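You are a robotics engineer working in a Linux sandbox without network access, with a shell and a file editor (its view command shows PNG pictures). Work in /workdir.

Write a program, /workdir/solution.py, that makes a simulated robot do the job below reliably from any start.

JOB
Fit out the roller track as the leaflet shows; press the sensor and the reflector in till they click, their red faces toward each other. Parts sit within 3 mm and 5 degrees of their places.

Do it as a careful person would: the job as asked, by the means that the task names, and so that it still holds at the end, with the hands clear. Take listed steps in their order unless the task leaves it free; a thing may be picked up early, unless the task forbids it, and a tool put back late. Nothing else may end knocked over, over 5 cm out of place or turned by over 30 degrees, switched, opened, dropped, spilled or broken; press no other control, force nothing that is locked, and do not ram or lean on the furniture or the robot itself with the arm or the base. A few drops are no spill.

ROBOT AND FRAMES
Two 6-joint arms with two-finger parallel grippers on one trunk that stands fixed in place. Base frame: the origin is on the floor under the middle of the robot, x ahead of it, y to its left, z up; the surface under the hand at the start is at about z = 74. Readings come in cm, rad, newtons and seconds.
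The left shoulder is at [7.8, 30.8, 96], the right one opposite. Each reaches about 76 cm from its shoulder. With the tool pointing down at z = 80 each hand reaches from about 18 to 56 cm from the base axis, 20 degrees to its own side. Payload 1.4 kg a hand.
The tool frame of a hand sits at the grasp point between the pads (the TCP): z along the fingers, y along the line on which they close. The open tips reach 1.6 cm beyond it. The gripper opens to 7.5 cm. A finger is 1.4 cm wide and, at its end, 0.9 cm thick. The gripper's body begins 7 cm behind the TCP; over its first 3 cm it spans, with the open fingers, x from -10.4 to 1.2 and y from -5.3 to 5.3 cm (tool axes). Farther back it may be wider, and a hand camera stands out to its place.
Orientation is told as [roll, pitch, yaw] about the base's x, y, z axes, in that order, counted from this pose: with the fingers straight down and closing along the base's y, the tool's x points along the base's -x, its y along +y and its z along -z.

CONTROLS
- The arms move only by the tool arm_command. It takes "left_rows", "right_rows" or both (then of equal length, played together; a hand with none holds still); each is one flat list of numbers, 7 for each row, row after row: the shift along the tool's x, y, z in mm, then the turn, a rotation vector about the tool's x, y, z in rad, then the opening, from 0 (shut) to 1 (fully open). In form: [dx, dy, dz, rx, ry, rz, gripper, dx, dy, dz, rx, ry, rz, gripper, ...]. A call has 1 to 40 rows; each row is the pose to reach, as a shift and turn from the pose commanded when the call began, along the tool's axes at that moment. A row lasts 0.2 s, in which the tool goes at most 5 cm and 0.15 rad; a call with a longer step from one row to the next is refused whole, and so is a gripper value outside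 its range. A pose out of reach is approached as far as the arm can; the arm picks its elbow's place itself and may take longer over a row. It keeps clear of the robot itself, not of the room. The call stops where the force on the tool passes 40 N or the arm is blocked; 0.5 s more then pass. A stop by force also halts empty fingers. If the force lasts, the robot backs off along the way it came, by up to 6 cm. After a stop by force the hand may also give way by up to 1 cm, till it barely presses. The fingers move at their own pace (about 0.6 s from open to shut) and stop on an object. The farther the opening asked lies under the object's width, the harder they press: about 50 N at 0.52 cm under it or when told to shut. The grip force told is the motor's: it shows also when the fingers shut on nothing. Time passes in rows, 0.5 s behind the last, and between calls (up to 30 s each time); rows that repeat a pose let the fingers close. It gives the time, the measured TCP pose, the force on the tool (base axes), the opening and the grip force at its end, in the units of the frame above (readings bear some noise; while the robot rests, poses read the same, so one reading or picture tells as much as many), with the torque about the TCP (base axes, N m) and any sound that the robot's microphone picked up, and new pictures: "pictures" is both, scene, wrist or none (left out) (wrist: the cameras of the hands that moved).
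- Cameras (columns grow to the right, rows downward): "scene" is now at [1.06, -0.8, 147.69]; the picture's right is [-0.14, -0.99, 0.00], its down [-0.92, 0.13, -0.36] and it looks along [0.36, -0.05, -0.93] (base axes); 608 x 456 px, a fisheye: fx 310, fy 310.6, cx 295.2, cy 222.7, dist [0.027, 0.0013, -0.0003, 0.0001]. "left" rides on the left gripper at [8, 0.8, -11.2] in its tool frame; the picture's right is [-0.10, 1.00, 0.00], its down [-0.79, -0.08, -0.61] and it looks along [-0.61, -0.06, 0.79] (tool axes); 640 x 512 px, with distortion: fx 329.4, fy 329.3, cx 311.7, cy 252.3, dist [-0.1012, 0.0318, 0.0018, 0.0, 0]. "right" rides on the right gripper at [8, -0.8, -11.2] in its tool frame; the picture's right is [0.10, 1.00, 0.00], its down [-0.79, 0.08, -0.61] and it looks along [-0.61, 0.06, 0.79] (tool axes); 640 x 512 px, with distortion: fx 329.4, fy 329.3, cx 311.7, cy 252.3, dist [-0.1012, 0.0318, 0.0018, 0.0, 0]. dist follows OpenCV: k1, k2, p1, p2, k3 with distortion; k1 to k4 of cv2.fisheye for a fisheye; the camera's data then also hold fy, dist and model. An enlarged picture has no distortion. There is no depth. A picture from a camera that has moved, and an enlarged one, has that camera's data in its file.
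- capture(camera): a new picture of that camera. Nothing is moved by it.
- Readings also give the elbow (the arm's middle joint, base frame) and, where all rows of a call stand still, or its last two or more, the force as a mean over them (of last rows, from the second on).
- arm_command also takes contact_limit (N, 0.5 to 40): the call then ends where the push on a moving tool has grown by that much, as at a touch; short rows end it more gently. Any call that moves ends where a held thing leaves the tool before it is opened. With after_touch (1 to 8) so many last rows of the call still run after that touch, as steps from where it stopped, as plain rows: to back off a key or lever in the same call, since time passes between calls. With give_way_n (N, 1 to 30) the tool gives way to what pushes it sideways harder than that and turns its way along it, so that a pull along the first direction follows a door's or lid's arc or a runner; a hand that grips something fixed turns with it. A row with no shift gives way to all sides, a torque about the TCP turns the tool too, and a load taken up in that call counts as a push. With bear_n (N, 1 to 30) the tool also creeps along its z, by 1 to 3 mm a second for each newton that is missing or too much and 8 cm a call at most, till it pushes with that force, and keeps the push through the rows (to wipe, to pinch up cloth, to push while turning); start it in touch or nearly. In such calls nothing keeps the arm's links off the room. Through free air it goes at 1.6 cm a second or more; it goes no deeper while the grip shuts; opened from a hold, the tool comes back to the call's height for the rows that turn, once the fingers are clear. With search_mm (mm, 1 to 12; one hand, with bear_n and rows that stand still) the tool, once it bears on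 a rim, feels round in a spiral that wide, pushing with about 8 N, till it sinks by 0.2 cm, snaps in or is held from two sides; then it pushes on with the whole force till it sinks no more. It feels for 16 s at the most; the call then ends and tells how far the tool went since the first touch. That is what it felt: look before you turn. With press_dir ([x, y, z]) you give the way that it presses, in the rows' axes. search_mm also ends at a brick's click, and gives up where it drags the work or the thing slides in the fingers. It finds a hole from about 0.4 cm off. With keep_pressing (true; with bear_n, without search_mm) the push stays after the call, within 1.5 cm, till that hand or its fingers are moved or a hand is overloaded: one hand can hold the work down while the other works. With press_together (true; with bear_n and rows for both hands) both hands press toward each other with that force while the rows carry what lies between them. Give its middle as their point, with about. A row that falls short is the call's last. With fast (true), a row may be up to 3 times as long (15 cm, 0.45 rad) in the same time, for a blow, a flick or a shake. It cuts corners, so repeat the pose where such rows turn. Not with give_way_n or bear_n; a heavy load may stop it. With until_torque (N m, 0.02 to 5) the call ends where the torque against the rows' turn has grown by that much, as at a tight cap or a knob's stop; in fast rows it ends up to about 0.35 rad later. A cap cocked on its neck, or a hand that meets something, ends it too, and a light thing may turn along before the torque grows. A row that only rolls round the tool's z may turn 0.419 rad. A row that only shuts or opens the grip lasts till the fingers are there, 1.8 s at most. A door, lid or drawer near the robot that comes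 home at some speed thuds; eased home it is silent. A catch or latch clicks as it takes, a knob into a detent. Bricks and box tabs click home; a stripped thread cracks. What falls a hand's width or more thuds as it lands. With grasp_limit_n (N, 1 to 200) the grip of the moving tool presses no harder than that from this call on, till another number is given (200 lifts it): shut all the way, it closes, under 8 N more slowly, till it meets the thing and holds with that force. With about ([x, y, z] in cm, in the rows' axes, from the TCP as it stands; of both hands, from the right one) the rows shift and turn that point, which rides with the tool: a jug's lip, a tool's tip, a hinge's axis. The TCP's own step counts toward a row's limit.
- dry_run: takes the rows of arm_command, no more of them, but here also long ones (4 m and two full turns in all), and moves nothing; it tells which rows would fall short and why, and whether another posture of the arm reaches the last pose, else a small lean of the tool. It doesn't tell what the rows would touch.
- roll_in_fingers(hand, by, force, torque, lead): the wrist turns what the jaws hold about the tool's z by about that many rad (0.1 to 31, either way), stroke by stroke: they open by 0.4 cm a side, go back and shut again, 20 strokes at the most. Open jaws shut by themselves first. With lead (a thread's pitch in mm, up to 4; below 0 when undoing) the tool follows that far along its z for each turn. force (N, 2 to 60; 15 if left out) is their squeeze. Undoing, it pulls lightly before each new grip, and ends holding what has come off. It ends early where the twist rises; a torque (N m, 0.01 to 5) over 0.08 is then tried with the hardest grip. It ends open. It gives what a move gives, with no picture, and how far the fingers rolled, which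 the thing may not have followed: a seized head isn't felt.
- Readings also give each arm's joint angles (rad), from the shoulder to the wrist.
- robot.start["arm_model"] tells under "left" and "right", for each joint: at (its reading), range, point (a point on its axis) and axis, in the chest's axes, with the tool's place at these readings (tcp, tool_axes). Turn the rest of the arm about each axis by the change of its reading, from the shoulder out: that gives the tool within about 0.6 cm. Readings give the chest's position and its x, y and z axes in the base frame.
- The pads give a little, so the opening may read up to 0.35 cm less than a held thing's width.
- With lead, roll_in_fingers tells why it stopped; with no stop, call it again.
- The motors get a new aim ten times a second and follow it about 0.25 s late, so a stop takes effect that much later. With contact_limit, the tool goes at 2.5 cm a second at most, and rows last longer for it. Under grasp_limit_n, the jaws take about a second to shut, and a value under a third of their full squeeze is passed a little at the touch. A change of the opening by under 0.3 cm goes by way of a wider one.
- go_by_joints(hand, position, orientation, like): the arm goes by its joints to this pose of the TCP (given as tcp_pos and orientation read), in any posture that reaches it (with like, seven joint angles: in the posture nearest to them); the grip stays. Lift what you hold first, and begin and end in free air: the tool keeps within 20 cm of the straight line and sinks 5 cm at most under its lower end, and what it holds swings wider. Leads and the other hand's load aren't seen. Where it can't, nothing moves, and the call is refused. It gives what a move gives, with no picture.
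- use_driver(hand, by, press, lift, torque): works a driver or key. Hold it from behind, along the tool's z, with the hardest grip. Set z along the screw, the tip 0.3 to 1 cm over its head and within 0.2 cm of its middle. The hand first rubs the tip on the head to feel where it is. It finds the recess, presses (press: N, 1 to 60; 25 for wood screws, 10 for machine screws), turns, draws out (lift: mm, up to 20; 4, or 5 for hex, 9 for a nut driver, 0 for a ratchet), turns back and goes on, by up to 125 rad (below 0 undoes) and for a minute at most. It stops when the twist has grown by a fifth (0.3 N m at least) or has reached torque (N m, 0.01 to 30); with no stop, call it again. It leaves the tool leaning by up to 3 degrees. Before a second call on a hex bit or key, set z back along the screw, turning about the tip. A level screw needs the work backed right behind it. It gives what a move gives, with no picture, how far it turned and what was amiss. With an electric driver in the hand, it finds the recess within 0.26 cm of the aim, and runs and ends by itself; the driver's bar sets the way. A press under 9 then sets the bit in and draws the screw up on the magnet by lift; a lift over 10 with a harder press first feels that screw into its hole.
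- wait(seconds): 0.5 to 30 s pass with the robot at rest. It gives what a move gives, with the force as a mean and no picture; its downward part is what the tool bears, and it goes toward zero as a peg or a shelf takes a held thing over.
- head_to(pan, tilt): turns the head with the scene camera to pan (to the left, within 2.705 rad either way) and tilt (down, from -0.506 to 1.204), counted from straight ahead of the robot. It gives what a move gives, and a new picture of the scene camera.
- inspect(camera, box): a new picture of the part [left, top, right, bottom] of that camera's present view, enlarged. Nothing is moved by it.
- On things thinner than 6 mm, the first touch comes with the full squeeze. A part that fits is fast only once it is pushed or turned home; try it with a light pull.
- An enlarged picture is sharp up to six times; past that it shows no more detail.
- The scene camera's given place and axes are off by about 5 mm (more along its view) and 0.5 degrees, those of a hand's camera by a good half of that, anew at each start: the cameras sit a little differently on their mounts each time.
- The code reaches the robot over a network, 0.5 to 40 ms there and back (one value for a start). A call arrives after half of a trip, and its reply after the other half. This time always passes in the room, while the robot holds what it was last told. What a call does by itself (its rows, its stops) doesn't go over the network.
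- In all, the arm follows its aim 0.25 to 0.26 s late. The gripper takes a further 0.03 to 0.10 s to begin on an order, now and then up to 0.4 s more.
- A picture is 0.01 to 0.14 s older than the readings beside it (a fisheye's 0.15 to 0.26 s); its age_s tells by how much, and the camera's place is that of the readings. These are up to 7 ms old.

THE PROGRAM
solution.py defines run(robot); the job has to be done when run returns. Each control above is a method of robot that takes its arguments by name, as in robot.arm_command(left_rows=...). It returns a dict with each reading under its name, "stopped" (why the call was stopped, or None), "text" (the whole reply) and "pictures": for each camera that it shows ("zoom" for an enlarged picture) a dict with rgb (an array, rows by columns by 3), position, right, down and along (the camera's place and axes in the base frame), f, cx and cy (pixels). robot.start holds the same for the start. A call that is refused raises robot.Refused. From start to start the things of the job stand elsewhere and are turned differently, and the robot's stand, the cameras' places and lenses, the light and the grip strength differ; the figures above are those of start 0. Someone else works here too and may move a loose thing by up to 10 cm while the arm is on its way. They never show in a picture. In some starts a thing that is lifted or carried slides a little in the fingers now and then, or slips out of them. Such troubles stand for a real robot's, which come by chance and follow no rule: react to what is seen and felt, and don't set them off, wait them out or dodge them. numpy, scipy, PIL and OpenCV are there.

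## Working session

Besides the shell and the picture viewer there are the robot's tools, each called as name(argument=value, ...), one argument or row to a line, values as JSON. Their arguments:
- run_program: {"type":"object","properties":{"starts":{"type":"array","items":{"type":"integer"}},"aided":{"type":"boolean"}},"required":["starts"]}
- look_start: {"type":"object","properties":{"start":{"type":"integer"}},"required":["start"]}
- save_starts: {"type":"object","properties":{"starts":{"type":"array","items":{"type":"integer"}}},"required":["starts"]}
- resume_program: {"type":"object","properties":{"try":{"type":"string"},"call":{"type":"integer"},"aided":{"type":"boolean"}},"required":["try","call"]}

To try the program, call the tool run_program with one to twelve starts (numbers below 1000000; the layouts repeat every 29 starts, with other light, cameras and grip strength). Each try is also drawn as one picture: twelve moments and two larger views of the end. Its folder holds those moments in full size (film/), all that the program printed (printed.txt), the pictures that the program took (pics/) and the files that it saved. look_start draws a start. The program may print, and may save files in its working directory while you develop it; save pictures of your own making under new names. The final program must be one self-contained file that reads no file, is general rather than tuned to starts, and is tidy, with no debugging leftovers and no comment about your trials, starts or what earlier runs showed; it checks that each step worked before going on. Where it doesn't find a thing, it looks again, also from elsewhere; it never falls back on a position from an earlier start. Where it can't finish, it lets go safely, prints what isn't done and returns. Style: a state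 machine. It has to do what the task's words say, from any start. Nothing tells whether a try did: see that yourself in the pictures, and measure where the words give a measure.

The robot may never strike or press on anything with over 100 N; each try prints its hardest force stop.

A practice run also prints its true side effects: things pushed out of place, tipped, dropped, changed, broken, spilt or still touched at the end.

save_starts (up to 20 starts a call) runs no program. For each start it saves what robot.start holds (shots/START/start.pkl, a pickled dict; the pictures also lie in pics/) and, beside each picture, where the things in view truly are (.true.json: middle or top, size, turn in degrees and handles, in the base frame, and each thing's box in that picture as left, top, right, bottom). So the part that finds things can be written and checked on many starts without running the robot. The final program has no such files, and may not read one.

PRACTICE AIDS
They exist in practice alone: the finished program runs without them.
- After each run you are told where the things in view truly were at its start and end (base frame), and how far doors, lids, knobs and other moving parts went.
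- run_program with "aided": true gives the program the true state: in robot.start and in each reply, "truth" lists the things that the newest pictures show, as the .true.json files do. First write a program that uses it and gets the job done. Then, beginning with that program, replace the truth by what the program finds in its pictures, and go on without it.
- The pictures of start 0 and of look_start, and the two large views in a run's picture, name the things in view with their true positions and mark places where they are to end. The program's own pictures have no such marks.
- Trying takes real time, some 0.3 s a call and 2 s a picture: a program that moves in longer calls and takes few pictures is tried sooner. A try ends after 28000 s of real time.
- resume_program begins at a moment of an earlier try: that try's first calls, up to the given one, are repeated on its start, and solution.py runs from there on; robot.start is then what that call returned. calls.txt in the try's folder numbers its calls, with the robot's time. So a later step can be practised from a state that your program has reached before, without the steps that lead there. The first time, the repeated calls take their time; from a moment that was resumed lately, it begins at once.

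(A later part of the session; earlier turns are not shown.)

```bash
cd /workdir && for s in 4 9; do sed -n '/== choose/,$p' runs/028_start$s/log.txt | grep -v "locate\|^== \(choose\|calib\|look_ar\|approach\|set_down\|release\)" | grep -v "^  c.* n[5-9] \|^  c.* n[0-9][0-9] \|^  c.* n[1-3] " | cut -c1-170; echo; done
```

```text
  MOVE brake roller left from [7.0 22.8 1.5] to [9.3 23.9 1.6] SWING -50 cost 22.1 tilt 26/26 spin 5 pad [3.3 0.0] depth 1.40 gap 1.30/1.30
  f015 part brake roller e0.62 p0.86 s0.57 at[7.01 22.63 1.49][4.7 -4.6 90.4] sd[0.042 0.114 0.115]
  f016 part steel roller e0.00 p0.00 s0.00 at[-4.23 26.09 1.65][-0.0 -0.0 0.0] sd[0.400 0.400 0.060]
  f017 part steel roller e0.00 p0.00 s0.00 at[-6.27 17.39 1.85][-0.0 -0.0 13.4] sd[0.400 0.400 0.060]
== grasp call 34 t 74 real 69
  f019 part brake roller e0.72 p1.00 s0.80 at[6.98 22.68 1.59][4.4 -4.6 90.2] sd[0.022 0.030 0.052]
  # at grip [-0.08 0.02 0.02][0.0 0.3 0.1]
  c45 l n4  at[11.24 22.06 2.59] lag[0.09 0.04 -0.11] w0.00 F[-2 0 0] 
  c47 l n4  at[11.24 22.02 2.60] lag[0.02 0.05 -0.03] w4.84 F[-0 -0 0] 
== check call 48 t 98 real 80
  f021 part brake roller e0.16 p0.23 s0.95 at[9.25 22.58 1.65][0.1 0.1 -46.7] sd[0.035 0.035 0.052]
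  f023 part brake roller e0.12 p0.22 s1.00 at[9.44 24.27 1.53][1.7 5.2 -43.2] sd[0.033 0.053 0.299]
  # SETBACK the brake roller is not where it was put
== survey call 51 t 103 real 86
  f024 survey sid [1.6 -31.3 1.0] m0.77; sid [3.2 -26.6 1.0] m0.74; ste [-4.2 26.1 1.7] m0.72; ste [-6.3 48.6 1.1] m0.71; bra [6.9 22.8 1.7] m0.71; end [10.0 -38.5 5.0] m
  MOVE steel roller left from [17.8 43.8 1.1] to [18.6 45.4 1.1] SWING 35 cost 21.8 tilt 23/23 spin 6 pad [3.3 0.0] depth 1.40 gap 1.30/1.30
  f026 part steel roller e0.71 p0.81 s0.96 at[17.78 43.77 1.48][0.9 -0.1 171.3] sd[0.029 0.034 0.078]
  f027 part brake roller e0.70 p0.96 s0.77 at[23.42 34.48 1.10][4.3 -2.8 115.5] sd[0.109 0.147 0.191]
== grasp call 63 t 127 real 116
  f029 part steel roller e0.71 p0.86 s1.00 at[17.78 43.89 1.43][0.8 -0.0 171.3] sd[0.018 0.028 0.048]
  # at grip [0.05 -0.05 -0.05][-0.1 -0.0 0.2]
  c74 l n4  at[20.51 43.54 2.77] lag[-0.09 -0.06 -0.26] w2.05 F[-5 -2 1] 
  c76 l n4  at[20.48 43.49 2.78] lag[0.01 0.04 -0.06] w4.81 F[0 -0 0] 
== check call 77 t 153 real 129
  f031 part steel roller e0.56 p0.99 s0.62 at[17.87 45.85 1.38][1.3 3.0 -39.9] sd[0.138 0.118 0.106]
  # placed [0.70 -0.34 0.05][-1.9 -2.1 -3.8]
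  MOVE steel roller left from [-6.1 17.7 2.2] to [-7.6 19.7 2.2] SWING 50 cost 20.1 tilt 14/14 spin 0 pad [2.5 0.0] depth 1.10 gap 1.30/1.30
  f033 part steel roller e0.50 p1.00 s0.73 at[-5.94 17.71 1.84][-0.0 0.1 13.5] sd[0.019 0.019 0.047]
  f034 part steel roller e0.53 p1.00 s0.96 at[-4.21 26.15 1.63][0.0 0.1 -0.1] sd[0.025 0.042 0.051]
  f035 part brake roller e0.76 p0.91 s0.95 at[7.06 22.86 1.52][5.5 -5.5 91.4] sd[0.103 0.046 0.094]
== grasp call 80 t 160 real 137
  f037 part steel roller e0.49 p1.00 s0.87 at[-5.96 17.73 1.87][0.0 -0.0 13.4] sd[0.016 0.018 0.038]
  # at grip [0.02 -0.03 0.01][0.0 0.1 -0.2]
  c91 l n4  at[-6.64 21.75 2.82] lag[0.02 0.01 -0.04] w0.03 F[-1 -0 0] 
  c93 l n4  at[-6.67 21.73 2.83] lag[0.03 0.02 -0.02] w4.76 F[2 0 -0] 
== check call 94 t 184 real 147
  f039 part steel roller e0.15 p0.56 s0.95 at[-7.48 19.74 1.77][0.6 -0.9 64.0] sd[0.053 0.074 0.173]
  f041 part steel roller e0.19 p0.28 s1.00 at[-7.50 19.83 1.68][3.1 -5.0 63.4] sd[0.042 0.069 0.272]
  # SETBACK the steel roller is not where it was put
== survey call 97 t 190 real 152
  f042 survey sid [1.6 -31.3 1.0] m0.77; sid [3.2 -26.6 1.0] m0.74; ste [-4.2 26.1 1.7] m0.73; bra [7.0 22.8 1.5] m0.72; ste [-6.3 48.6 1.1] m0.71; end [10.0 -38.5 5.0] m
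  MOVE brake roller left from [23.4 34.5 1.1] to [21.1 34.1 1.1] ASIDE cost 52.4 tilt 21/7 spin -19 pad [5.1 0.0] depth 1.26 gap 0.12/1.30
  f044 part brake roller e0.65 p0.97 s0.76 at[23.46 34.54 1.06][0.0 -0.0 114.5] sd[0.019 0.030 0.053]
  f045 part steel roller e0.47 p0.87 s0.19 at[17.93 45.84 1.05][0.0 -0.0 139.7] sd[0.057 0.064 0.060]
  # PRECAUTION ('new grip', <lib.Part object at 0x7f6d74f23690>)
  MOVE brake roller left from [7.0 22.8 1.5] to [8.5 29.1 1.7] ASIDE cost 37.0 tilt 16/22 spin 0 pad [5.3 0.0] depth 1.04 gap 1.30/0.80
  f047 part brake roller e0.64 p0.95 s1.00 at[6.97 22.72 1.64][0.0 -0.0 90.4] sd[0.011 0.016 0.045]
  f048 part steel roller e0.57 p0.96 s1.00 at[-4.24 26.07 1.66][0.0 0.0 -0.0] sd[0.030 0.014 0.051]
  f049 part steel roller e0.65 p0.92 s0.56 at[-6.01 17.67 1.85][0.0 -0.1 13.4] sd[0.036 0.017 0.059]
== grasp call 111 t 217 real 186
  f051 part brake roller e0.77 p0.88 s1.00 at[6.99 22.74 1.58][3.8 -3.9 90.2] sd[0.009 0.012 0.071]
  c116 l n4  at[7.04 28.15 4.37] lag[0.02 -0.03 -0.15] w3.14 F[-1 0 0] 
  # at grip [0.06 0.03 -0.03][-0.3 -0.3 -0.0]
  c122 l n4  at[6.94 28.30 3.04] lag[0.03 -0.05 -0.18] w0.45 F[-0 0 1] 
== carry call 122 t 235 real 193
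== align call 126 t 241 real 197
  f053 held brake roller e0.64 p0.91 s0.69 at[8.73 29.19 3.89][0.8 -1.5 89.8] sd[0.009 0.019 0.083]
  # align [-0.29 -0.05 -1.43][-1.5 0.0 0.2]
  f055 held brake roller e0.64 p0.92 s0.69 at[8.39 29.15 2.55][-0.4 -0.7 89.8] sd[0.010 0.017 0.083]
  # align [0.05 -0.04 -0.76][-0.2 0.0 0.2]
  # at entry [0.08 -0.01 0.08][0.2 -0.2 -0.1]
  c138 l n4  at[8.32 34.85 2.55] lag[0.04 -0.03 0.03] w2.17 F[-1 0 0] 
== check call 139 t 262 real 209
  f057 part brake roller e0.79 p0.87 s1.00 at[8.38 29.05 1.67][-0.1 0.1 89.9] sd[0.009 0.014 0.040]
  # placed [0.09 0.07 0.04][0.1 -0.0 0.1]
== finish call 140 t 262 real 211

  MOVE steel roller left from [-9.1 20.7 1.6] to [-10.9 22.5 1.7] SWING -50 cost 22.9 tilt 19/19 spin 3 pad [3.3 0.0] depth 1.55 gap 1.30/1.30
  f015 part steel roller e0.55 p0.84 s1.00 at[-9.03 20.74 1.44][3.2 -4.6 70.2] sd[0.020 0.017 0.104]
  f016 part steel roller e0.40 p1.00 s0.11 at[6.08 22.15 1.05][0.0 -0.0 58.5] sd[0.140 0.192 0.060]
== grasp call 34 t 74 real 68
  f018 part steel roller e0.60 p0.84 s1.00 at[-9.03 20.74 1.44][3.1 -4.4 70.1] sd[0.015 0.016 0.062]
  # at grip [0.03 0.06 -0.09][0.1 -0.2 0.0]
  c44 l n4  at[-7.12 23.74 3.15] lag[-0.06 0.05 -0.13] w2.02 F[2 0 0] 
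  c46 l n4  at[-7.12 23.72 3.16] lag[-0.01 0.03 -0.04] w4.88 F[-0 -0 -1] 
== check call 47 t 95 real 79
  f020 part steel roller e0.34 p0.79 s1.00 at[-10.89 20.98 1.33][1.8 -10.7 22.6] sd[0.021 0.020 0.088]
  f022 part steel roller e0.36 p0.74 s1.00 at[-10.96 21.01 1.05][-0.0 0.0 21.5] sd[0.021 0.022 0.053]
  # SETBACK the steel roller is not where it was put
== survey call 50 t 98 real 83
  f023 survey sid [7.6 -33.1 0.9] m0.82; sid [4.0 -25.9 0.9] m0.81; bra [12.3 40.7 1.8] m0.79; ste [8.2 35.7 1.7] m0.76; ste [5.7 22.2 1.6] m0.70; bra [16.0 30.4 1.4] m0.
  MOVE steel roller left from [-2.6 47.1 1.1] to [-2.5 48.9 1.1] SWING -35 cost 18.9 tilt 7/7 spin 0 pad [3.3 0.0] depth 1.10 gap 1.30/1.30
  f025 part steel roller e0.63 p0.92 s1.00 at[-2.65 47.15 1.08][0.0 -0.0 13.8] sd[0.015 0.014 0.047]
  f026 part brake roller e0.64 p0.95 s0.78 at[12.45 40.67 1.62][-0.1 0.3 17.3] sd[0.060 0.035 0.056]
  f027 part steel roller e0.46 p1.00 s0.21 at[8.24 35.96 1.65][-0.0 0.0 3.8] sd[0.062 0.065 0.058]
== grasp call 63 t 122 real 112
  f029 part steel roller e0.68 p0.91 s1.00 at[-2.65 47.14 1.10][0.0 -0.1 13.9] sd[0.012 0.013 0.036]
  c68 l n4  at[0.62 47.72 3.61] lag[0.03 0.02 -0.27] w4.83 F[-3 -2 1] 
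  # at grip [0.13 0.01 -0.07][0.1 -0.3 0.2]
  c74 l n4  at[0.50 47.57 2.17] lag[0.13 0.07 -0.21] w2.04 F[-2 -2 1] 
  c76 l n4  at[0.46 47.59 2.18] lag[0.07 -0.00 -0.05] w4.83 F[-2 -1 0] 
== check call 77 t 144 real 125
  f031 part steel roller e0.45 p0.97 s1.00 at[-3.16 48.89 1.07][-0.0 -0.0 -20.4] sd[0.014 0.012 0.045]
  # placed [0.62 0.05 0.03][-0.0 -0.0 -0.7]
  MOVE steel roller left from [5.7 22.2 1.6] to [7.2 20.2 1.5] SWING -50 cost 20.7 tilt 18/18 spin 4 pad [2.5 0.0] depth 1.10 gap 1.30/1.30
  f033 part steel roller e0.62 p0.92 s1.00 at[5.71 22.20 1.62][2.0 -3.4 60.0] sd[0.036 0.018 0.079]
  f034 part steel roller e0.58 p1.00 s1.00 at[8.24 35.73 1.63][-0.0 0.1 -0.1] sd[0.030 0.054 0.048]
  f035 part brake roller e0.57 p0.98 s0.82 at[16.12 30.47 1.28][10.0 -0.9 170.5] sd[0.153 0.158 0.174]
  f036 part steel roller e0.00 p0.00 s0.00 at[-10.82 20.68 1.05][-0.0 -0.0 25.7] sd[0.400 0.400 0.060]
== grasp call 81 t 149 real 133
  f038 part steel roller e0.62 p0.92 s1.00 at[5.70 22.22 1.62][2.1 -3.7 60.1] sd[0.027 0.015 0.054]
  c91 l n4  at[9.13 20.51 2.74] lag[0.15 0.09 -0.21] w4.83 F[-2 -0 1] 
  # at grip [0.15 -0.04 -0.04][0.0 -0.2 -0.0]
  c92 l n4  at[9.19 20.52 2.66] lag[0.09 0.07 -0.13] w0.00 F[-1 -0 0] 
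  c94 l n4  at[9.20 20.52 2.67] lag[0.01 0.01 -0.04] w4.78 F[1 -2 0] 
== check call 95 t 175 real 144
  f040 part steel roller e0.18 p0.35 s0.96 at[6.87 19.56 1.82][1.4 -15.5 8.1] sd[0.047 0.030 0.127]
  f042 part steel roller e0.08 p0.29 s1.00 at[7.24 20.32 1.05][-0.0 -0.0 10.3] sd[0.061 0.060 0.060]
  # SETBACK the steel roller is not where it was put
== survey call 98 t 181 real 150
  f043 survey sid [7.6 -33.1 0.9] m0.82; sid [4.0 -25.9 0.9] m0.81; bra [12.3 40.7 1.8] m0.80; ste [8.2 35.7 1.7] m0.76; ste [5.7 22.2 1.6] m0.70; bra [16.0 30.4 1.4] m0.
  f045 survey sid [7.6 -33.1 0.9] m0.82; sid [4.0 -25.9 0.9] m0.81; bra [12.3 40.7 1.8] m0.80; ste [8.2 35.7 1.7] m0.76; ste [5.7 22.2 1.6] m0.70; bra [16.0 30.4 1.4] m0.
  f047 survey sid [7.6 -33.1 0.9] m0.82; sid [4.0 -25.9 0.9] m0.81; bra [12.3 40.7 1.8] m0.80; ste [8.2 35.7 1.7] m0.76; ste [5.7 22.2 1.6] m0.70; bra [16.0 30.4 1.4] m0.
  MOVE steel roller left from [-3.1 48.9 1.1] to [-3.2 47.0 1.1] ASIDE cost 33.7 tilt 7/7 spin 0 pad [5.1 0.0] depth 1.26 gap 1.30/1.30
  f049 part steel roller e0.38 p0.88 s0.89 at[-3.16 48.92 1.07][-0.0 0.0 159.6] sd[0.016 0.014 0.049]
== grasp call 115 t 218 real 194
  f051 part steel roller e0.33 p0.90 s0.71 at[-3.15 48.88 1.05][0.0 0.0 159.7] sd[0.030 0.015 0.059]
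== seek call 117 t 220 real 196
  # PRECAUTION ('seek', <lib.Part object at 0x7f8d8ba13e70>)
  f053 part steel roller e0.40 p0.93 s1.00 at[-3.13 49.00 1.04][0.1 -0.0 159.5] sd[0.021 0.019 0.053]
  # SETBACK the steel roller is not where it was seen
== survey call 120 t 228 real 200
  f054 survey sid [7.6 -33.1 0.9] m0.82; sid [4.0 -25.9 0.9] m0.81; bra [12.3 40.7 1.8] m0.79; ste [8.2 35.7 1.7] m0.76; ste [5.7 22.2 1.6] m0.70; bra [16.0 30.4 1.4] m0.
  f056 survey sid [7.6 -33.1 0.9] m0.82; sid [4.0 -25.9 0.9] m0.81; bra [12.3 40.7 1.8] m0.79; ste [8.2 35.7 1.7] m0.76; ste [5.7 22.2 1.6] m0.70; bra [16.0 30.4 1.4] m0.
  f058 survey sid [7.6 -33.1 0.9] m0.82; sid [4.0 -25.9 0.9] m0.81; bra [12.3 40.7 1.8] m0.79; ste [8.2 35.7 1.7] m0.76; ste [5.7 22.2 1.6] m0.70; bra [16.0 30.4 1.4] m0.
  f060 survey sid [7.6 -33.1 0.9] m0.82; sid [4.0 -25.9 0.9] m0.81; bra [12.3 40.7 1.8] m0.79; ste [8.2 35.7 1.7] m0.76; ste [5.7 22.2 1.6] m0.70; bra [16.0 30.4 1.4] m0.
  f062 survey sid [7.6 -33.1 0.9] m0.82; sid [4.0 -25.9 0.9] m0.81; bra [12.3 40.7 1.8] m0.79; ste [8.2 35.7 1.7] m0.76; ste [5.7 22.2 1.6] m0.70; bra [16.0 30.4 1.4] m0.
  MOVE steel roller left from [5.7 22.2 1.6] to [-7.1 47.0 1.1] ASIDE cost 53.2 tilt 22/22 spin -13 pad [5.3 0.0] depth 1.04 gap 0.12/1.30
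  f064 part steel roller e0.68 p0.85 s1.00 at[5.76 22.16 1.52][3.0 -5.1 60.7] sd[0.027 0.017 0.085]
  f065 part steel roller e0.58 p0.99 s0.59 at[8.26 35.72 1.64][-0.0 -0.0 -0.1] sd[0.024 0.037 0.056]
  f066 part brake roller e0.64 p0.98 s0.36 at[16.08 30.33 1.34][9.3 -0.8 170.0] sd[0.226 0.070 0.321]
  f067 part steel roller e0.00 p0.00 s0.00 at[-10.82 20.65 1.05][0.0 -0.0 25.7] sd[0.400 0.400 0.060]
  f068 part steel roller e0.25 p0.85 s0.54 at[5.47 15.88 5.81][-13.1 20.1 72.9] sd[0.120 0.111 0.332]
== grasp call 142 t 296 real 257
  f070 part steel roller e0.66 p0.85 s1.00 at[5.73 22.16 1.58][3.2 -5.4 60.9] sd[0.019 0.014 0.059]
  # at grip [-0.18 -0.10 -0.02][0.1 0.2 -0.2]
  c152 l n4  at[8.36 27.17 3.07] lag[-0.04 -0.09 -0.27] w0.44 F[-2 -0 1] 
== carry call 152 t 313 real 264
== align call 156 t 322 real 268
  f073 held steel roller e0.52 p0.97 s0.71 at[-7.29 46.95 3.58][0.2 0.0 148.8] sd[0.018 0.019 0.106]
  # align [0.10 -0.03 -1.59][-0.1 -0.1 1.2]
  f076 held steel roller e0.51 p0.96 s0.71 at[-7.14 47.12 2.08][-0.1 -0.1 150.2] sd[0.018 0.018 0.102]
  # align [0.03 -0.09 -0.88][0.0 0.0 -0.2]
  c169 l n4  at[-12.06 49.88 2.15] lag[0.14 -0.12 -0.15] w0.43 F[-0 -1 1] 
  # at entry [-0.02 -0.01 -0.11][-0.1 0.1 -0.1]
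  c175 l n4  at[-11.88 49.81 2.12] lag[-0.08 0.03 -0.23] w3.26 F[-0 -0 1] 
== check call 176 t 354 real 289
  f078 part steel roller e0.58 p0.87 s1.00 at[-7.15 47.09 1.06][-0.0 -0.0 150.3] sd[0.014 0.012 0.041]
  # placed [0.02 -0.07 0.04][0.0 0.0 -0.3]
== finish call 177 t 354 real 291
```

```bash
cd /workdir && python dev/show.py 028_start9 49 51 53 20 22 68 -c -s420; grep "f054\|f056\|f058\|f060\|f062\|f043\|f045\|f047" runs/028_start9/log.txt | cut -c1-330 | cut -c1-14,120-; cat src/30_vision.py | sed -n '/^class Fit\|^Fit\|^def fit(/,/^def search/p'
```

```text
  f043 survey ; ste [5.7 22.2 1.6] m0.70; bra [16.0 30.4 1.4] m0.67; ste [-10.8 20.7 1.1] m0.66; ste [22.7 24.1 1.1] m0.66; end [10.0 -38.5 5.0] m0.65; sen [2.7 -15.1 3.5] m0.66; ref [9.5 -29.4 2.9] m0.55
  f045 survey ; ste [5.7 22.2 1.6] m0.70; bra [16.0 30.4 1.4] m0.67; ste [-10.8 20.7 1.1] m0.66; ste [22.7 24.1 1.1] m0.66; end [10.0 -38.5 5.0] m0.65; sen [2.7 -15.1 3.5] m0.66; ref [9.5 -29.4 2.9] m0.55
  f047 survey ; ste [5.7 22.2 1.6] m0.70; bra [16.0 30.4 1.4] m0.67; ste [-10.8 20.7 1.1] m0.66; ste [22.7 24.1 1.1] m0.66; end [10.0 -38.5 5.0] m0.65; sen [2.7 -15.1 3.5] m0.66; ref [9.5 -29.4 2.9] m0.55; ste [-3.1 48.9 1.1]
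  f054 survey ; ste [5.7 22.2 1.6] m0.70; bra [16.0 30.4 1.4] m0.67; ste [-10.8 20.7 1.1] m0.66; ste [22.7 24.1 1.1] m0.66; end [10.0 -38.5 5.0] m0.66; sen [2.7 -15.1 3.5] m0.66; ref [9.5 -29.4 2.9] m0.56
  f056 survey ; ste [5.7 22.2 1.6] m0.70; bra [16.0 30.4 1.4] m0.67; ste [-10.8 20.7 1.1] m0.66; ste [22.7 24.1 1.1] m0.66; end [10.0 -38.5 5.0] m0.66; sen [2.7 -15.1 3.5] m0.66; ref [9.5 -29.4 2.9] m0.56
  f058 survey ; ste [5.7 22.2 1.6] m0.70; bra [16.0 30.4 1.4] m0.67; ste [-10.8 20.7 1.1] m0.66; ste [22.7 24.1 1.1] m0.66; end [10.0 -38.5 5.0] m0.66; sen [2.7 -15.1 3.5] m0.66; ref [9.5 -29.4 2.9] m0.56
  f060 survey ; ste [5.7 22.2 1.6] m0.70; bra [16.0 30.4 1.4] m0.67; ste [-10.8 20.7 1.1] m0.66; ste [22.7 24.1 1.1] m0.66; end [10.0 -38.5 5.0] m0.66; sen [2.7 -15.1 3.5] m0.66; ref [9.5 -29.4 2.9] m0.56
  f062 survey ; ste [5.7 22.2 1.6] m0.70; bra [16.0 30.4 1.4] m0.67; ste [-10.8 20.7 1.1] m0.66; ste [22.7 24.1 1.1] m0.66; end [10.0 -38.5 5.0] m0.66; sen [2.7 -15.1 3.5] m0.66; ref [9.5 -29.4 2.9] m0.56; ste [6.0 15.3 6.4] 
class Fit:
    """A shape's pose as a view shows it."""

    def __init__(self, frame, covariance, edges=0.0, paint=0.0, share=0.0):
        self.pose, self.covariance = frame, covariance
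        self.edges, self.paint, self.share = edges, paint, share

    @property
    def merit(self):
        return self.edges * self.paint * self.share**0.3


def fit(view, shape, start, covariance, reaches=(6, 4, 3, 2, 2), expected=None):
    """Draw a shape's edges onto those of the picture, with a prior about `expected`."""
    frame, prior = start, np.linalg.inv(covariance)
    expected = start if expected is None else expected
    firmness, eye, seen = prior, np.full(3, np.inf), None
    for reach in reaches:
        if np.linalg.norm(local(frame, view.eye) - eye) > 0.4:
            eye = local(frame, view.eye)
            seen = shape.edges_seen(eye)
        index = seen[view.shows(place(frame, shape.points[seen]))]
        if len(index) < 8:
            return Fit(start, covariance)
        pixels, normals = view.edge_normals(place(frame, shape.points[index]), shape.directions[index] @ frame[:3, :3].T)
        offsets, contrast = view.edges_near(pixels, normals, reach)
        targets = pixels + offsets[:, None] * normals
        weights = shape.weights[index] * contrast**2 / (contrast**2 + 25)
        for _ in range(3):
            points = place(frame, shape.points[index])
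            pixels, depth = view.project(points)
            misses = ((targets - pixels) * normals).sum(1)
            pull = np.c_[normals * view.f, -((pixels - view.centre) * normals).sum(1)] @ view.camera[:3, :3].T / depth[:, None]
            jacobian = np.c_[pull, np.cross(points - frame[:3, 3], pull)]
            robust = weights / (1 + (misses / (0.25 * reach)) ** 2) / (0.6 * reach) ** 2
            firmness = jacobian.T @ (robust[:, None] * jacobian) + prior
            frame = nudged(frame, np.linalg.solve(firmness, jacobian.T @ (robust * misses) + prior @ gap(expected, frame)))
    counted = shape.weights[index] * view.novelty(pixels, normals)
    matched = counted * contrast**2 / (contrast**2 + 12) * np.exp(-0.5 * (misses / 0.9) ** 2)
    return Fit(frame, np.linalg.inv(firmness), all_round(pixels, normals, matched, counted),
               max(paint_match(view, shape, frame), view.least_paint), shape.weights[index].sum() / shape.weights[seen].sum())


def all_round(pixels, normals, matched, counted):
    """The share of edges that match, counting for less if one of the four sides has none."""
    outward = pixels - pixels.mean(0)
    normals = normals * np.sign((normals * outward).sum(1, keepdims=True) + 1e-9)
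    along, across = np.linalg.eigh(outward.T @ outward)[1].T
    side = np.round(np.arctan2(normals @ across, normals @ along) / (np.pi / 2)).astype(int) % 4
    shares = (np.bincount(side, matched, 4) + 0.6) / (np.bincount(side, counted, 4) + 2)
    return np.sqrt(matched.sum() / (counted.sum() + 8) * np.sqrt(np.prod(np.sort(shares)[:2])))


def paint_match(view, shape, frame):
    """How well the picture has the shape's colours where its faces would be."""
    if not len(shape.spots):
        return 1.0
    index = shape.spots_seen(local(frame, view.eye))
    index = index[view.shows(place(frame, shape.spots[index]))]
    pixels = view.project(place(frame, shape.spots[index]))[0]
    match, total = 0.0, 1e-6
    for name in np.unique(shape.paints[index]):
        values = sample(view.paint(name), pixels[shape.paints[index] == name])
        weight = np.sqrt(len(values))
        match, total = match + weight * values.mean(), total + weight
    return match / total


def outline_scores(view, grain, shape, frames):
    """How well the picture's edges agree with the shape at each of some nearby poses."""
    middle = frames[len(frames) // 2]
    index = shape.edges_seen(local(middle, view.eye))
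    ticks = np.cumsum(shape.weights[index])
    index = index[np.searchsorted(ticks, np.linspace(0.5, ticks[-1] - 0.5, int(min(48 + ticks[-1] / 6, ticks[-1]))))]
    normals = view.edge_normals(place(middle, shape.points[index]), shape.directions[index] @ middle[:3, :3].T)[1]
    into = (inverse(view.camera) @ frames).astype(np.float32)
    points = np.c_[shape.points[index], np.ones(len(index))].T.astype(np.float32)
    x, y, depth = (into[:, row] @ points for row in range(3))
    scale = view.f / np.maximum(depth, 0.5)
    u, v = x * scale + float(view.centre[0]), y * scale + float(view.centre[1])
    shown = cv2.remap(view.nearness, u, v, cv2.INTER_NEAREST, borderValue=9) * (depth - 0.4) < 1
    agreement = cv2.remap(grain, u, v, cv2.INTER_NEAREST) * shown[..., None]
    return agreement.reshape(len(frames), -1) @ doubled(normals).ravel() / (shown.sum(1) + 0.3 * len(index))


def best_apart(shape, frames, scores, count, distance):
    """The best of the poses, leaving out those that put the shape about where a better one does."""
    order = np.argsort(-scores)[:150 * count]
    size = np.abs(shape.corners).max(0)
    marks, chosen = place(frames[order], np.diag(size)), []
    while len(order) and len(chosen) < count:
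        chosen.append(frames[order[0]])
        apart = np.linalg.norm(marks - marks[0], axis=2).max(1) > distance
        order, marks = order[apart], marks[apart]
    return chosen


def fit_widely(view, shape, expected, covariance, tries=2400, count=6):
    """Fit a shape whose pose may be too far off for its edges to be matched at once.

    Random poses are scored on a blurred picture; the best are narrowed down on sharper ones.
    """
    steps = np.random.default_rng(0).multivariate_normal(np.zeros(6), 1.3 * covariance, tries)
    marks = shape.points[view.shows(place(expected, shape.points), slack=np.inf)]
    marks = marks[::len(marks) // 60 + 1]
    if not len(marks):
        return Fit(expected, covariance)
    moved = view.project(place(nudged(expected, steps[:60]), marks))[0] - view.project(place(expected, marks))[0]
    blur, starts = np.clip(np.median(np.linalg.norm(moved, axis=-1)) / 3.5, 2.0, 8.0), [expected]
    while blur > 1:
        frames = np.vstack([nudged(start, piece) for start, piece in zip(starts, np.array_split(steps, len(starts)))])
        frames[tries // 2] = expected
        scores = outline_scores(view, view.grain(blur), shape, frames)
        starts = best_apart(shape, frames, scores, 20 if 0.55 * blur > 1 else count, 0.1 * blur)
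        blur, steps = 0.55 * blur, 0.45 * steps
    fits = [fit(view, shape, start, covariance, (3, 2, 2), expected) for start in starts]
    best = max(fits, key=lambda found: found.merit)
    fits = [best] + [fit(view, shape, start, covariance, expected=expected) for start in (expected, best.pose)]
    return max(fits, key=lambda found: found.merit)


def fit_either(view, shape, beliefs, tries=2400):
    """Fit by each belief (a pose and its covariance). A later one has to fit clearly better to win."""
    fits = [fit_widely(view, shape, expected, covariance, tries) for expected, covariance in beliefs]
    return max(enumerate(fits), key=lambda entry: entry[1].merit * 0.9 ** entry[0])[1]


def search(view, shape, spots, attitudes, count, middle=np.zeros(3), step=0.3):
```

View /workdir/pics/show.png

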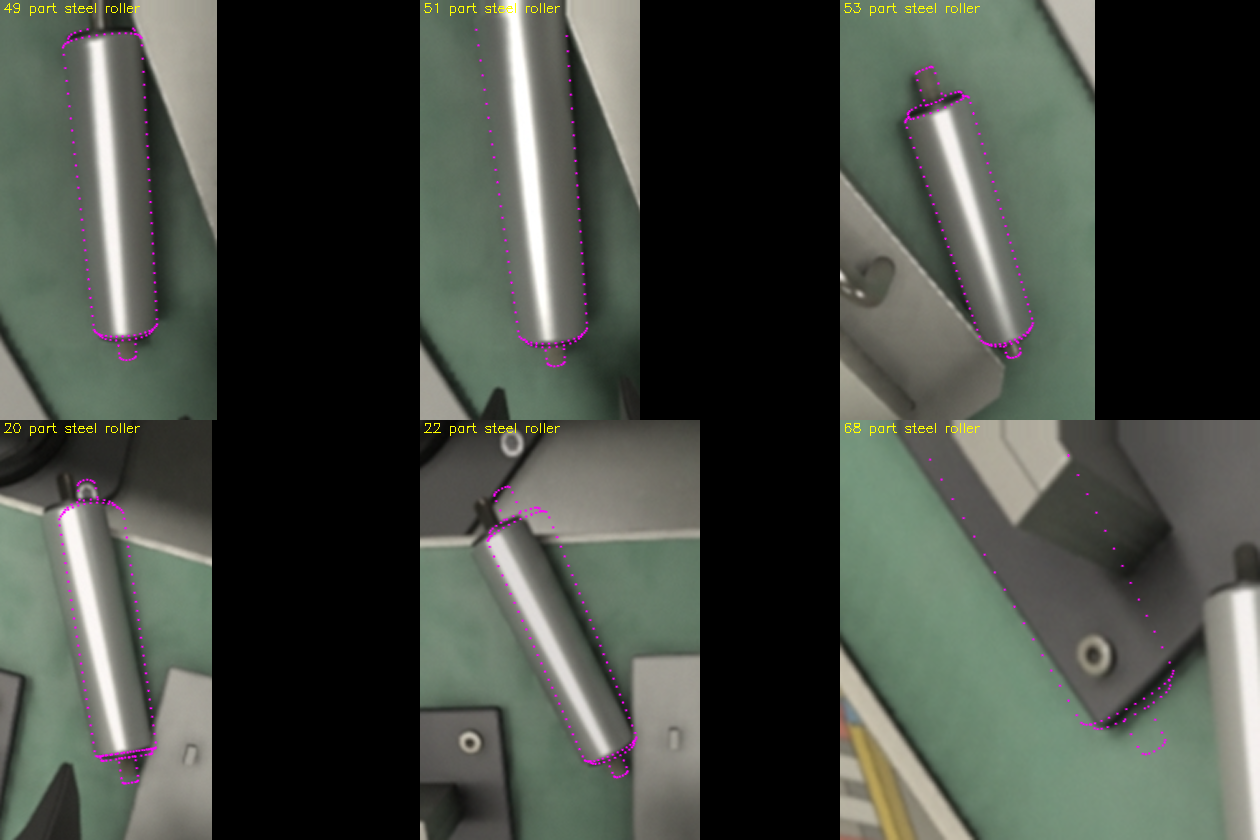

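```bash
cd /workdir && sed -n '1,/^class Fit/p' src/30_vision.py; sed -n '/^def search/,$p' src/30_vision.py; cat src/45_head.py; cat dev/replay.py
```

```text
# ------------------------------------------------------------------------------------ vision


def camera_pose(picture):
    axes = np.array([picture["right"], picture["down"], picture["along"]]).T
    return pose(picture["position"], Rotation.from_matrix(axes).as_matrix())


def lens(picture, rays):
    """Pixels of the camera's own, distorted picture for rays in its axes."""
    x, y = rays[..., 0] / rays[..., 2], rays[..., 1] / rays[..., 2]
    k, square = picture.get("dist"), x * x + y * y
    if picture.get("model") == "fisheye":
        radius = np.sqrt(square) + 1e-12
        angle = np.arctan(radius)
        scale = angle * np.polyval([k[3], k[2], k[1], k[0], 1], angle**2) / radius
        x, y = x * scale, y * scale
    elif k is not None:
        scale = np.polyval([k[4], k[1], k[0], 1], square)
        x, y = (x * scale + 2 * k[2] * x * y + k[3] * (square + 2 * x * x),
                y * scale + 2 * k[3] * x * y + k[2] * (square + 2 * y * y))
    return np.stack([picture["f"] * x + picture["cx"], picture.get("fy", picture["f"]) * y + picture["cy"]], -1)


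def sample(image, pixels, how=cv2.INTER_LINEAR, outside=0.0):
    """The image's values at an array of pixels."""
    flat = pixels.reshape(-1, 2).astype(np.float32)
    padded = np.pad(flat, ((0, -len(flat) % 256 + 256), (0, 0))).reshape(-1, 256, 2)
    values = cv2.remap(image, padded, None, how, borderValue=(outside,) * 4)
    return values.reshape((-1,) + image.shape[2:])[:len(flat)].reshape(pixels.shape[:-1] + image.shape[2:])


def ramp(values, zero, one):
    return np.clip((values - zero) / (one - zero), 0, 1)


def mosaic(wide, pieces, f=1300.0):
    """One picture out of enlarged pieces of a wide one, with their brightness evened out."""
    frames = [np.array([[-p["cx"], -p["cy"]], [p["rgb"].shape[1] - p["cx"], p["rgb"].shape[0] - p["cy"]]]) * f / p["f"] for p in pieces]
    low, high = np.min(frames, (0, 1)), np.max(frames, (0, 1))
    columns, rows = (high - low).astype(int)
    total, weight = np.zeros((rows, columns, 3), np.float32), np.full((rows, columns, 1), 1e-6, np.float32)
    for piece in pieces:
        height, width = piece["rgb"].shape[:2]
        probes = lattice(span(8, width - 8, 12), span(8, height - 8, 12), [0])
        rays = (probes - (piece["cx"], piece["cy"], -piece["f"])) / piece["f"]
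        gain = np.median((sample(wide["rgb"], lens(wide, rays)) + 1.0) / (sample(piece["rgb"], probes[:, :2]) + 1.0), 0)
        scale = f / piece["f"]
        warp = np.array([[scale, 0, -low[0] - scale * piece["cx"]], [0, scale, -low[1] - scale * piece["cy"]]])
        feather = np.minimum.outer(*[np.minimum(np.arange(n), np.arange(n)[::-1]) ** 2 for n in (height, width)]).astype(np.float32)
        feather = cv2.warpAffine(feather, warp, (columns, rows))[..., None]
        total += feather * gain * cv2.warpAffine(piece["rgb"], warp, (columns, rows), flags=cv2.INTER_CUBIC, borderMode=cv2.BORDER_REPLICATE)
        weight += feather
    return {"rgb": np.clip(total / weight, 0, 255).astype(np.uint8), "f": f, "cx": -low[0], "cy": -low[1], "blank": weight[..., 0] < 9}


def doubled(normals):
    """Directions with their angle doubled, so that opposite ones become equal."""
    return np.c_[normals[:, 0] ** 2 - normals[:, 1] ** 2, 2 * normals[:, 0] * normals[:, 1]].astype(np.float32)


class View:
    """A picture with its lens distortion removed, the camera's pose, and what blocks its sight."""

    def __init__(self, picture, camera, tint=(1, 1, 1)):
        border = 0 if picture.get("dist") is None else 24
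        rows, columns = picture["rgb"].shape[:2]
        self.camera, self.tint, self.f = camera, np.float32(tint), float(picture["f"])
        self.centre = np.array([picture["cx"], picture["cy"]]) + border
        self.size = (rows + 2 * border, columns + 2 * border)
        source = lens(picture, self.rays(0, self.size[0], 0, self.size[1])).astype(np.float32)
        self.rgb = cv2.remap(picture["rgb"], source, None, cv2.INTER_CUBIC, borderMode=cv2.BORDER_REPLICATE)
        self.tones = cv2.GaussianBlur(16 * np.sqrt(self.rgb.astype(np.float32) + 8), (0, 0), 0.6)
        blank = ((source < 3) | (source > (columns - 4, rows - 4))).any(-1) | picture.get("blank", False)
        self.void = 9 * blank.astype(np.float32)
        self.nearness = self.void
        self.known = np.zeros(self.size + (3,), np.float32)
        self.cache, self.least_paint = {}, 0.0

    def rays(self, top, bottom, left, right):
        u, v = np.meshgrid(np.arange(left, right) - self.centre[0], np.arange(top, bottom) - self.centre[1])
        return np.dstack([u / self.f, v / self.f, np.ones(u.shape)]).astype(np.float32)

    @property
    def eye(self):
        return self.camera[:3, 3]

    def project(self, points):
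        """Pixels and depths of world points."""
        seen = local(self.camera, points)
        depth = np.maximum(seen[..., 2], 0.2)
        return seen[..., :2] / depth[..., None] * self.f + self.centre, depth

    def block(self, things):
        """Note what stands in the way: pairs of a pose and solids. Nearness is one over depth."""
        nearness = self.void.copy()
        for frame, solids in things:
            into = inverse(self.camera) @ frame
            for solid in solids:
                pixels, depth = self.project(place(frame, solid.corners))
                low, high = np.zeros(2), np.array(self.size[::-1])
                if depth.min() > 0.2:
                    low, high = np.maximum(low, pixels.min(0)), np.minimum(high, pixels.max(0) + 2)
                (left, top), (right, bottom) = low.astype(int), high.astype(int)
                if left >= right or top >= bottom or depth.max() <= 0.2:
                    continue
                normals = solid.normals @ into[:3, :3].T
                heights = solid.offsets - normals @ into[:3, 3]
                slopes = self.rays(top, bottom, left, right) @ (-normals / (heights[:, None] + 1e-9)).T.astype(np.float32)
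                front = slopes[..., heights > 0].min(-1, initial=9)
                back = slopes[..., heights <= 0].max(-1, initial=0)
                window = nearness[top:bottom, left:right]
                np.maximum(window, np.where(front > back, front, 0), out=window)
        self.nearness = cv2.dilate(nearness, np.ones((7, 7), np.uint8))
        return self

    def explain(self, shapes, faces):
        """Note the edges of known shapes, and printed faces, so that they are not taken for parts."""
        for frame, shape in shapes:
            index = shape.edges_seen(local(frame, self.eye))
            index = index[self.shows(place(frame, shape.points[index]))]
            points, half = place(frame, shape.points[index]), shape.directions[index] @ frame[:3, :3].T
            values = doubled(self.edge_normals(points, half)[1]).tolist()
            ends = [self.project(points + way * shape.step * shape.weights[index, None] * half)[0] for way in (-0.5, 0.5)]
            for a, b, value in zip(*np.round(ends).astype(int).tolist(), values):
                cv2.line(self.known, a, b, value + [0], 3)
        self.cache.pop("grain", None)
        for corners in faces:
            pixels, depth = self.project(corners)
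            if depth.min() > 1:
                cv2.fillConvexPoly(self.known, cv2.convexHull(np.round(pixels).astype(np.int32)), (0, 0, 1))
        return self

    def novelty(self, pixels, normals):
        """How far edges at these pixels are left unexplained by what is known, from 0 to 1."""
        known = sample(self.known, pixels, cv2.INTER_NEAREST)
        return 1 - np.maximum(ramp((known[:, :2] * doubled(normals)).sum(1), 0.5, 0.8), 0.7 * known[:, 2])

    def shows(self, points, slack=0.4):
        pixels, depth = self.project(points)
        return sample(self.nearness, pixels, cv2.INTER_NEAREST, 9) * np.maximum(depth - slack, 0.2) < 1

    def edge_normals(self, points, directions):
        pixels = self.project(points)[0]
        along = unit(self.project(points + 0.02 * directions)[0] - pixels)
        return pixels, along[..., ::-1] * (-1, 1)

    def edges_near(self, pixels, normals, reach):
        """Offset and contrast of the likeliest edge across each pixel, within `reach` pixels."""
        steps = span(-reach - 1, reach + 1, 0.5)
        lines = pixels[:, None] + steps[:, None] * normals[:, None]
        along = normals[:, None, ::-1] * (1, -1)
        profile = sum(sample(self.tones, lines + k * along, cv2.INTER_CUBIC) for k in (-1.5, 0, 1.5)) / 3
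        slope = np.sqrt(((profile[:, 2:] - profile[:, :-2]) ** 2).mean(-1))
        before, here, after = slope[:, :-2], slope[:, 1:-1], slope[:, 2:]
        steps = steps[2:-2]
        merit = ((here >= before) & (here > after)) * np.sqrt(here) * np.exp(-0.5 * (steps / (0.6 * reach)) ** 2)
        best = (np.arange(len(pixels)), merit.argmax(1))
        found = merit[best] > 0
        fine = 0.25 * (before - after)[best] / np.minimum((before - 2 * here + after)[best], -1e-6)
        return steps[best[1]] + np.where(found, fine, 0), here[best] * found

    def grain(self, blur):
        """Edge direction (as a doubled angle) times edge strength, blurred by so many pixels."""
        if "grain" not in self.cache:
            dx, dy = cv2.Sobel(self.tones, -1, 1, 0) / 8, cv2.Sobel(self.tones, -1, 0, 1) / 8
            grain = np.dstack([(dx * dx - dy * dy).mean(-1), (2 * dx * dy).mean(-1)])
            self.cache["grain"] = grain / ((dx * dx + dy * dy).mean(-1, keepdims=True) + 9) * (self.void == 0)[..., None]
            explained = np.maximum(ramp((unit(grain) * self.known[..., :2]).sum(-1), 0.5, 0.8), self.known[..., 2])
            self.cache["grain"] *= 1 - 0.85 * explained[..., None]
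        return cv2.GaussianBlur(self.cache["grain"], (0, 0), blur)

    def measure_tint(self, otherwise):
        """The camera's colour cast, from the track's grey rails, if enough of them shows."""
        points = lattice([-5.7, 5.7], span(-15, 15, 0.4), [RAIL_TOP])
        colours = sample(self.rgb, self.project(points[self.shows(points)])[0]) + 1.0
        return np.float32(np.median(colours / colours.mean(1, keepdims=True), 0) if len(colours) > 30 else otherwise)

    def paint(self, name):
        """How much each pixel looks like the paint, from 0 to 1."""
        if "hsv" not in self.cache:
            self.cache["hsv"] = cv2.split(cv2.cvtColor(cv2.GaussianBlur(self.rgb / self.tint, (3, 3), 0), cv2.COLOR_RGB2HSV))
        if name not in self.cache:
            hue, saturation, value = self.cache["hsv"]
            if name in HUES:
                middle, half = HUES[name]
                off = np.abs((hue - middle + 180) % 360 - 180)
                likeness = ramp(off, half + 6, half) * ramp(saturation, 0.35, 0.5) * ramp(value, 20, 35)
            elif name in ("black", "dark"):
                likeness = ramp(value, 85, 55) if name == "black" else ramp(value, 130, 85)
            elif name == "mat":
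                likeness = ramp(np.abs(hue - 145), 55, 40) * ramp(saturation, 0.1, 0.18)
            elif name == "white":
                likeness = ramp(saturation, 0.5, 0.3) * (1 - 0.7 * self.paint("mat")) * (0.6 * ramp(value, 40, 70) + 0.4 * ramp(value, 110, 170))
            else:
                likeness = ramp(saturation, 0.32, 0.22) * (1 - self.paint("mat")) * ramp(value, 35, 60)
            self.cache[name] = likeness.astype(np.float32)
        return self.cache[name]


HUES = {"red": (0, 10), "glass": (5, 22), "orange": (13, 8), "yellow": (46, 10), "blue": (212, 14)}


class Fit:
def search(view, shape, spots, attitudes, count, middle=np.zeros(3), step=0.3):
    """The poses at which the outline agrees best, trying every attitude with the middle at every spot."""
    spots = spots[view.shows(spots, slack=np.inf)]
    if not len(spots):
        return []
    distance = np.median(view.project(spots)[1])
    grain = view.grain(np.clip(0.55 * step * view.f / distance, 1.0, 4.0))
    cells = np.unique(np.floor(spots[:, :2] / (step * (10 + 0.4 * distance))), axis=0, return_inverse=True)[1].ravel()
    frames, scores = [], []
    for group, attitude in itertools.product(range(cells.max() + 1), attitudes):
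        tried = pose(spots[cells == group] - attitude @ middle, attitude)
        score = outline_scores(view, grain, shape, tried)
        best = np.argsort(-score)[:25]
        frames.append(tried[best])
        scores.append(score[best])
    return best_apart(shape, np.vstack(frames), np.concatenate(scores), count, 1.5)



class Head:
    """The scene camera."""

    def __init__(self, robot):
        self.robot, self.base, self.wide, self.tint = robot, np.eye(4), None, None

    @property
    def camera(self):
        return self.base @ camera_pose(self.wide)

    def point(self, pan, tilt):
        self.wide = self.robot.head_to(pan=pan, tilt=tilt)["pictures"]["scene"]
        return View(self.wide, self.camera)

    def enlarge(self, corners):
        """An enlarged picture of the space between these corners."""
        pixels = lens(self.wide, local(self.camera, corners))
        window = np.clip([pixels.min(0), pixels.max(0)], 0, np.array(self.wide["rgb"].shape[1::-1]) - 1)
        return self.robot.inspect(camera="scene", box=window.astype(int).ravel().tolist())["pictures"]["zoom"]

    def find_track(self, view):
        """The track's pose in the base frame, or None. The head then works in the world frame."""
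        spots, headings = lattice(span(25, 62, 0.6), span(-28, 28, 0.6), [BENCH_HEIGHT]), span(-15, 15, 3) * DEG
        doubt = spread([1, 1, 0.8], [0.5, 0.5, 2])
        starts = search(view, TRACK, spots, turn(np.outer(headings, Z)), 3, step=0.6)
        rough = max((fit(view, TRACK, start, doubt, (8, 5, 3, 2, 2)) for start in starts), key=lambda found: found.merit).pose
        view = View(self.enlarge(place(rough, box(12, 22, (0, 7)))), self.camera)
        found = fit_widely(view, TRACK, rough, spread([0.4, 0.4, 0.6], [0.5, 0.5, 1]))
        LOG.fit("track", view, TRACK, found)  # DEV
        if found.edges < 0.45:
            return None
        self.base = inverse(found.pose)
        return pose((*found.pose[:2, 3], BENCH_HEIGHT), turn(Z * turn_vector(found.pose[:3, :3])))

    def find_leaflet(self):
        """The pose of the leaflet that stands behind the track, or None."""
        view = View(self.enlarge(box((10, 32), 24, (0, 27))), self.camera).block([(np.eye(4), TRACK_BULK)])
        spots, headings = lattice(span(9, 22, 0.4), span(-8, 8, 0.4), [0]), span(-8, 8, 1) * DEG
        starts = search(view, LEAFLET, spots, turn(np.outer(headings, Z)), 4, step=0.8)
        doubt = spread([1, 1, 0.05], [0.1, 0.1, 2])
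        found = max((fit(view, LEAFLET, start, doubt, (12, 8, 5, 3, 2)) for start in starts), key=lambda found: found.merit)
        LOG.fit("leaflet", view, LEAFLET, found)  # DEV
        return found.pose if found.edges > 0.3 else None

    def overview(self, things):
        """A sharp view of the whole bench, put together from enlarged pieces."""
        pieces = [self.enlarge(box(12, 14, (0, 2)) + middle) for middle in lattice([-6, 14], [-35, -11, 13, 37], [0])]
        view = View(mosaic(self.wide, pieces), self.camera).block(things)
        found = fit_widely(view, FIXTURES, np.eye(4), spread(0.3, 0.4), count=3)
        if found.edges > 0.3:
            self.base = inverse(found.pose) @ self.base
        view.camera = self.camera
        view.tint = self.tint = view.measure_tint(view.tint) if self.tint is None else self.tint
        return view

# iterate over logged fits of a run together with the job state that preceded them
from tk import *
from show import rec, view
import re
def fits(run,want):
    d=sorted(glob.glob(f'/workdir/runs/{run}'))[0]; st=None; L=open(d+'/log.txt').read().split('\n')
    for i,l in enumerate(L):
        if l.startswith('=='): p=l.split(); st=(p[1],int(p[3]))
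        m=re.match(r'  f(\d+) (\S+)',l)
        if m and want(int(m[1]),m[2],st[0],l): yield int(m[1]),st[0],load_job(d+'/dbg/s%04d_%s.pkl'%(st[1],st[0]))[0],rec(run,m[1]),l,L[i+1]
```

```bash
cd /workdir && python dev/show.py 028_start9 43 -s1400
```

```text
(no output)
```

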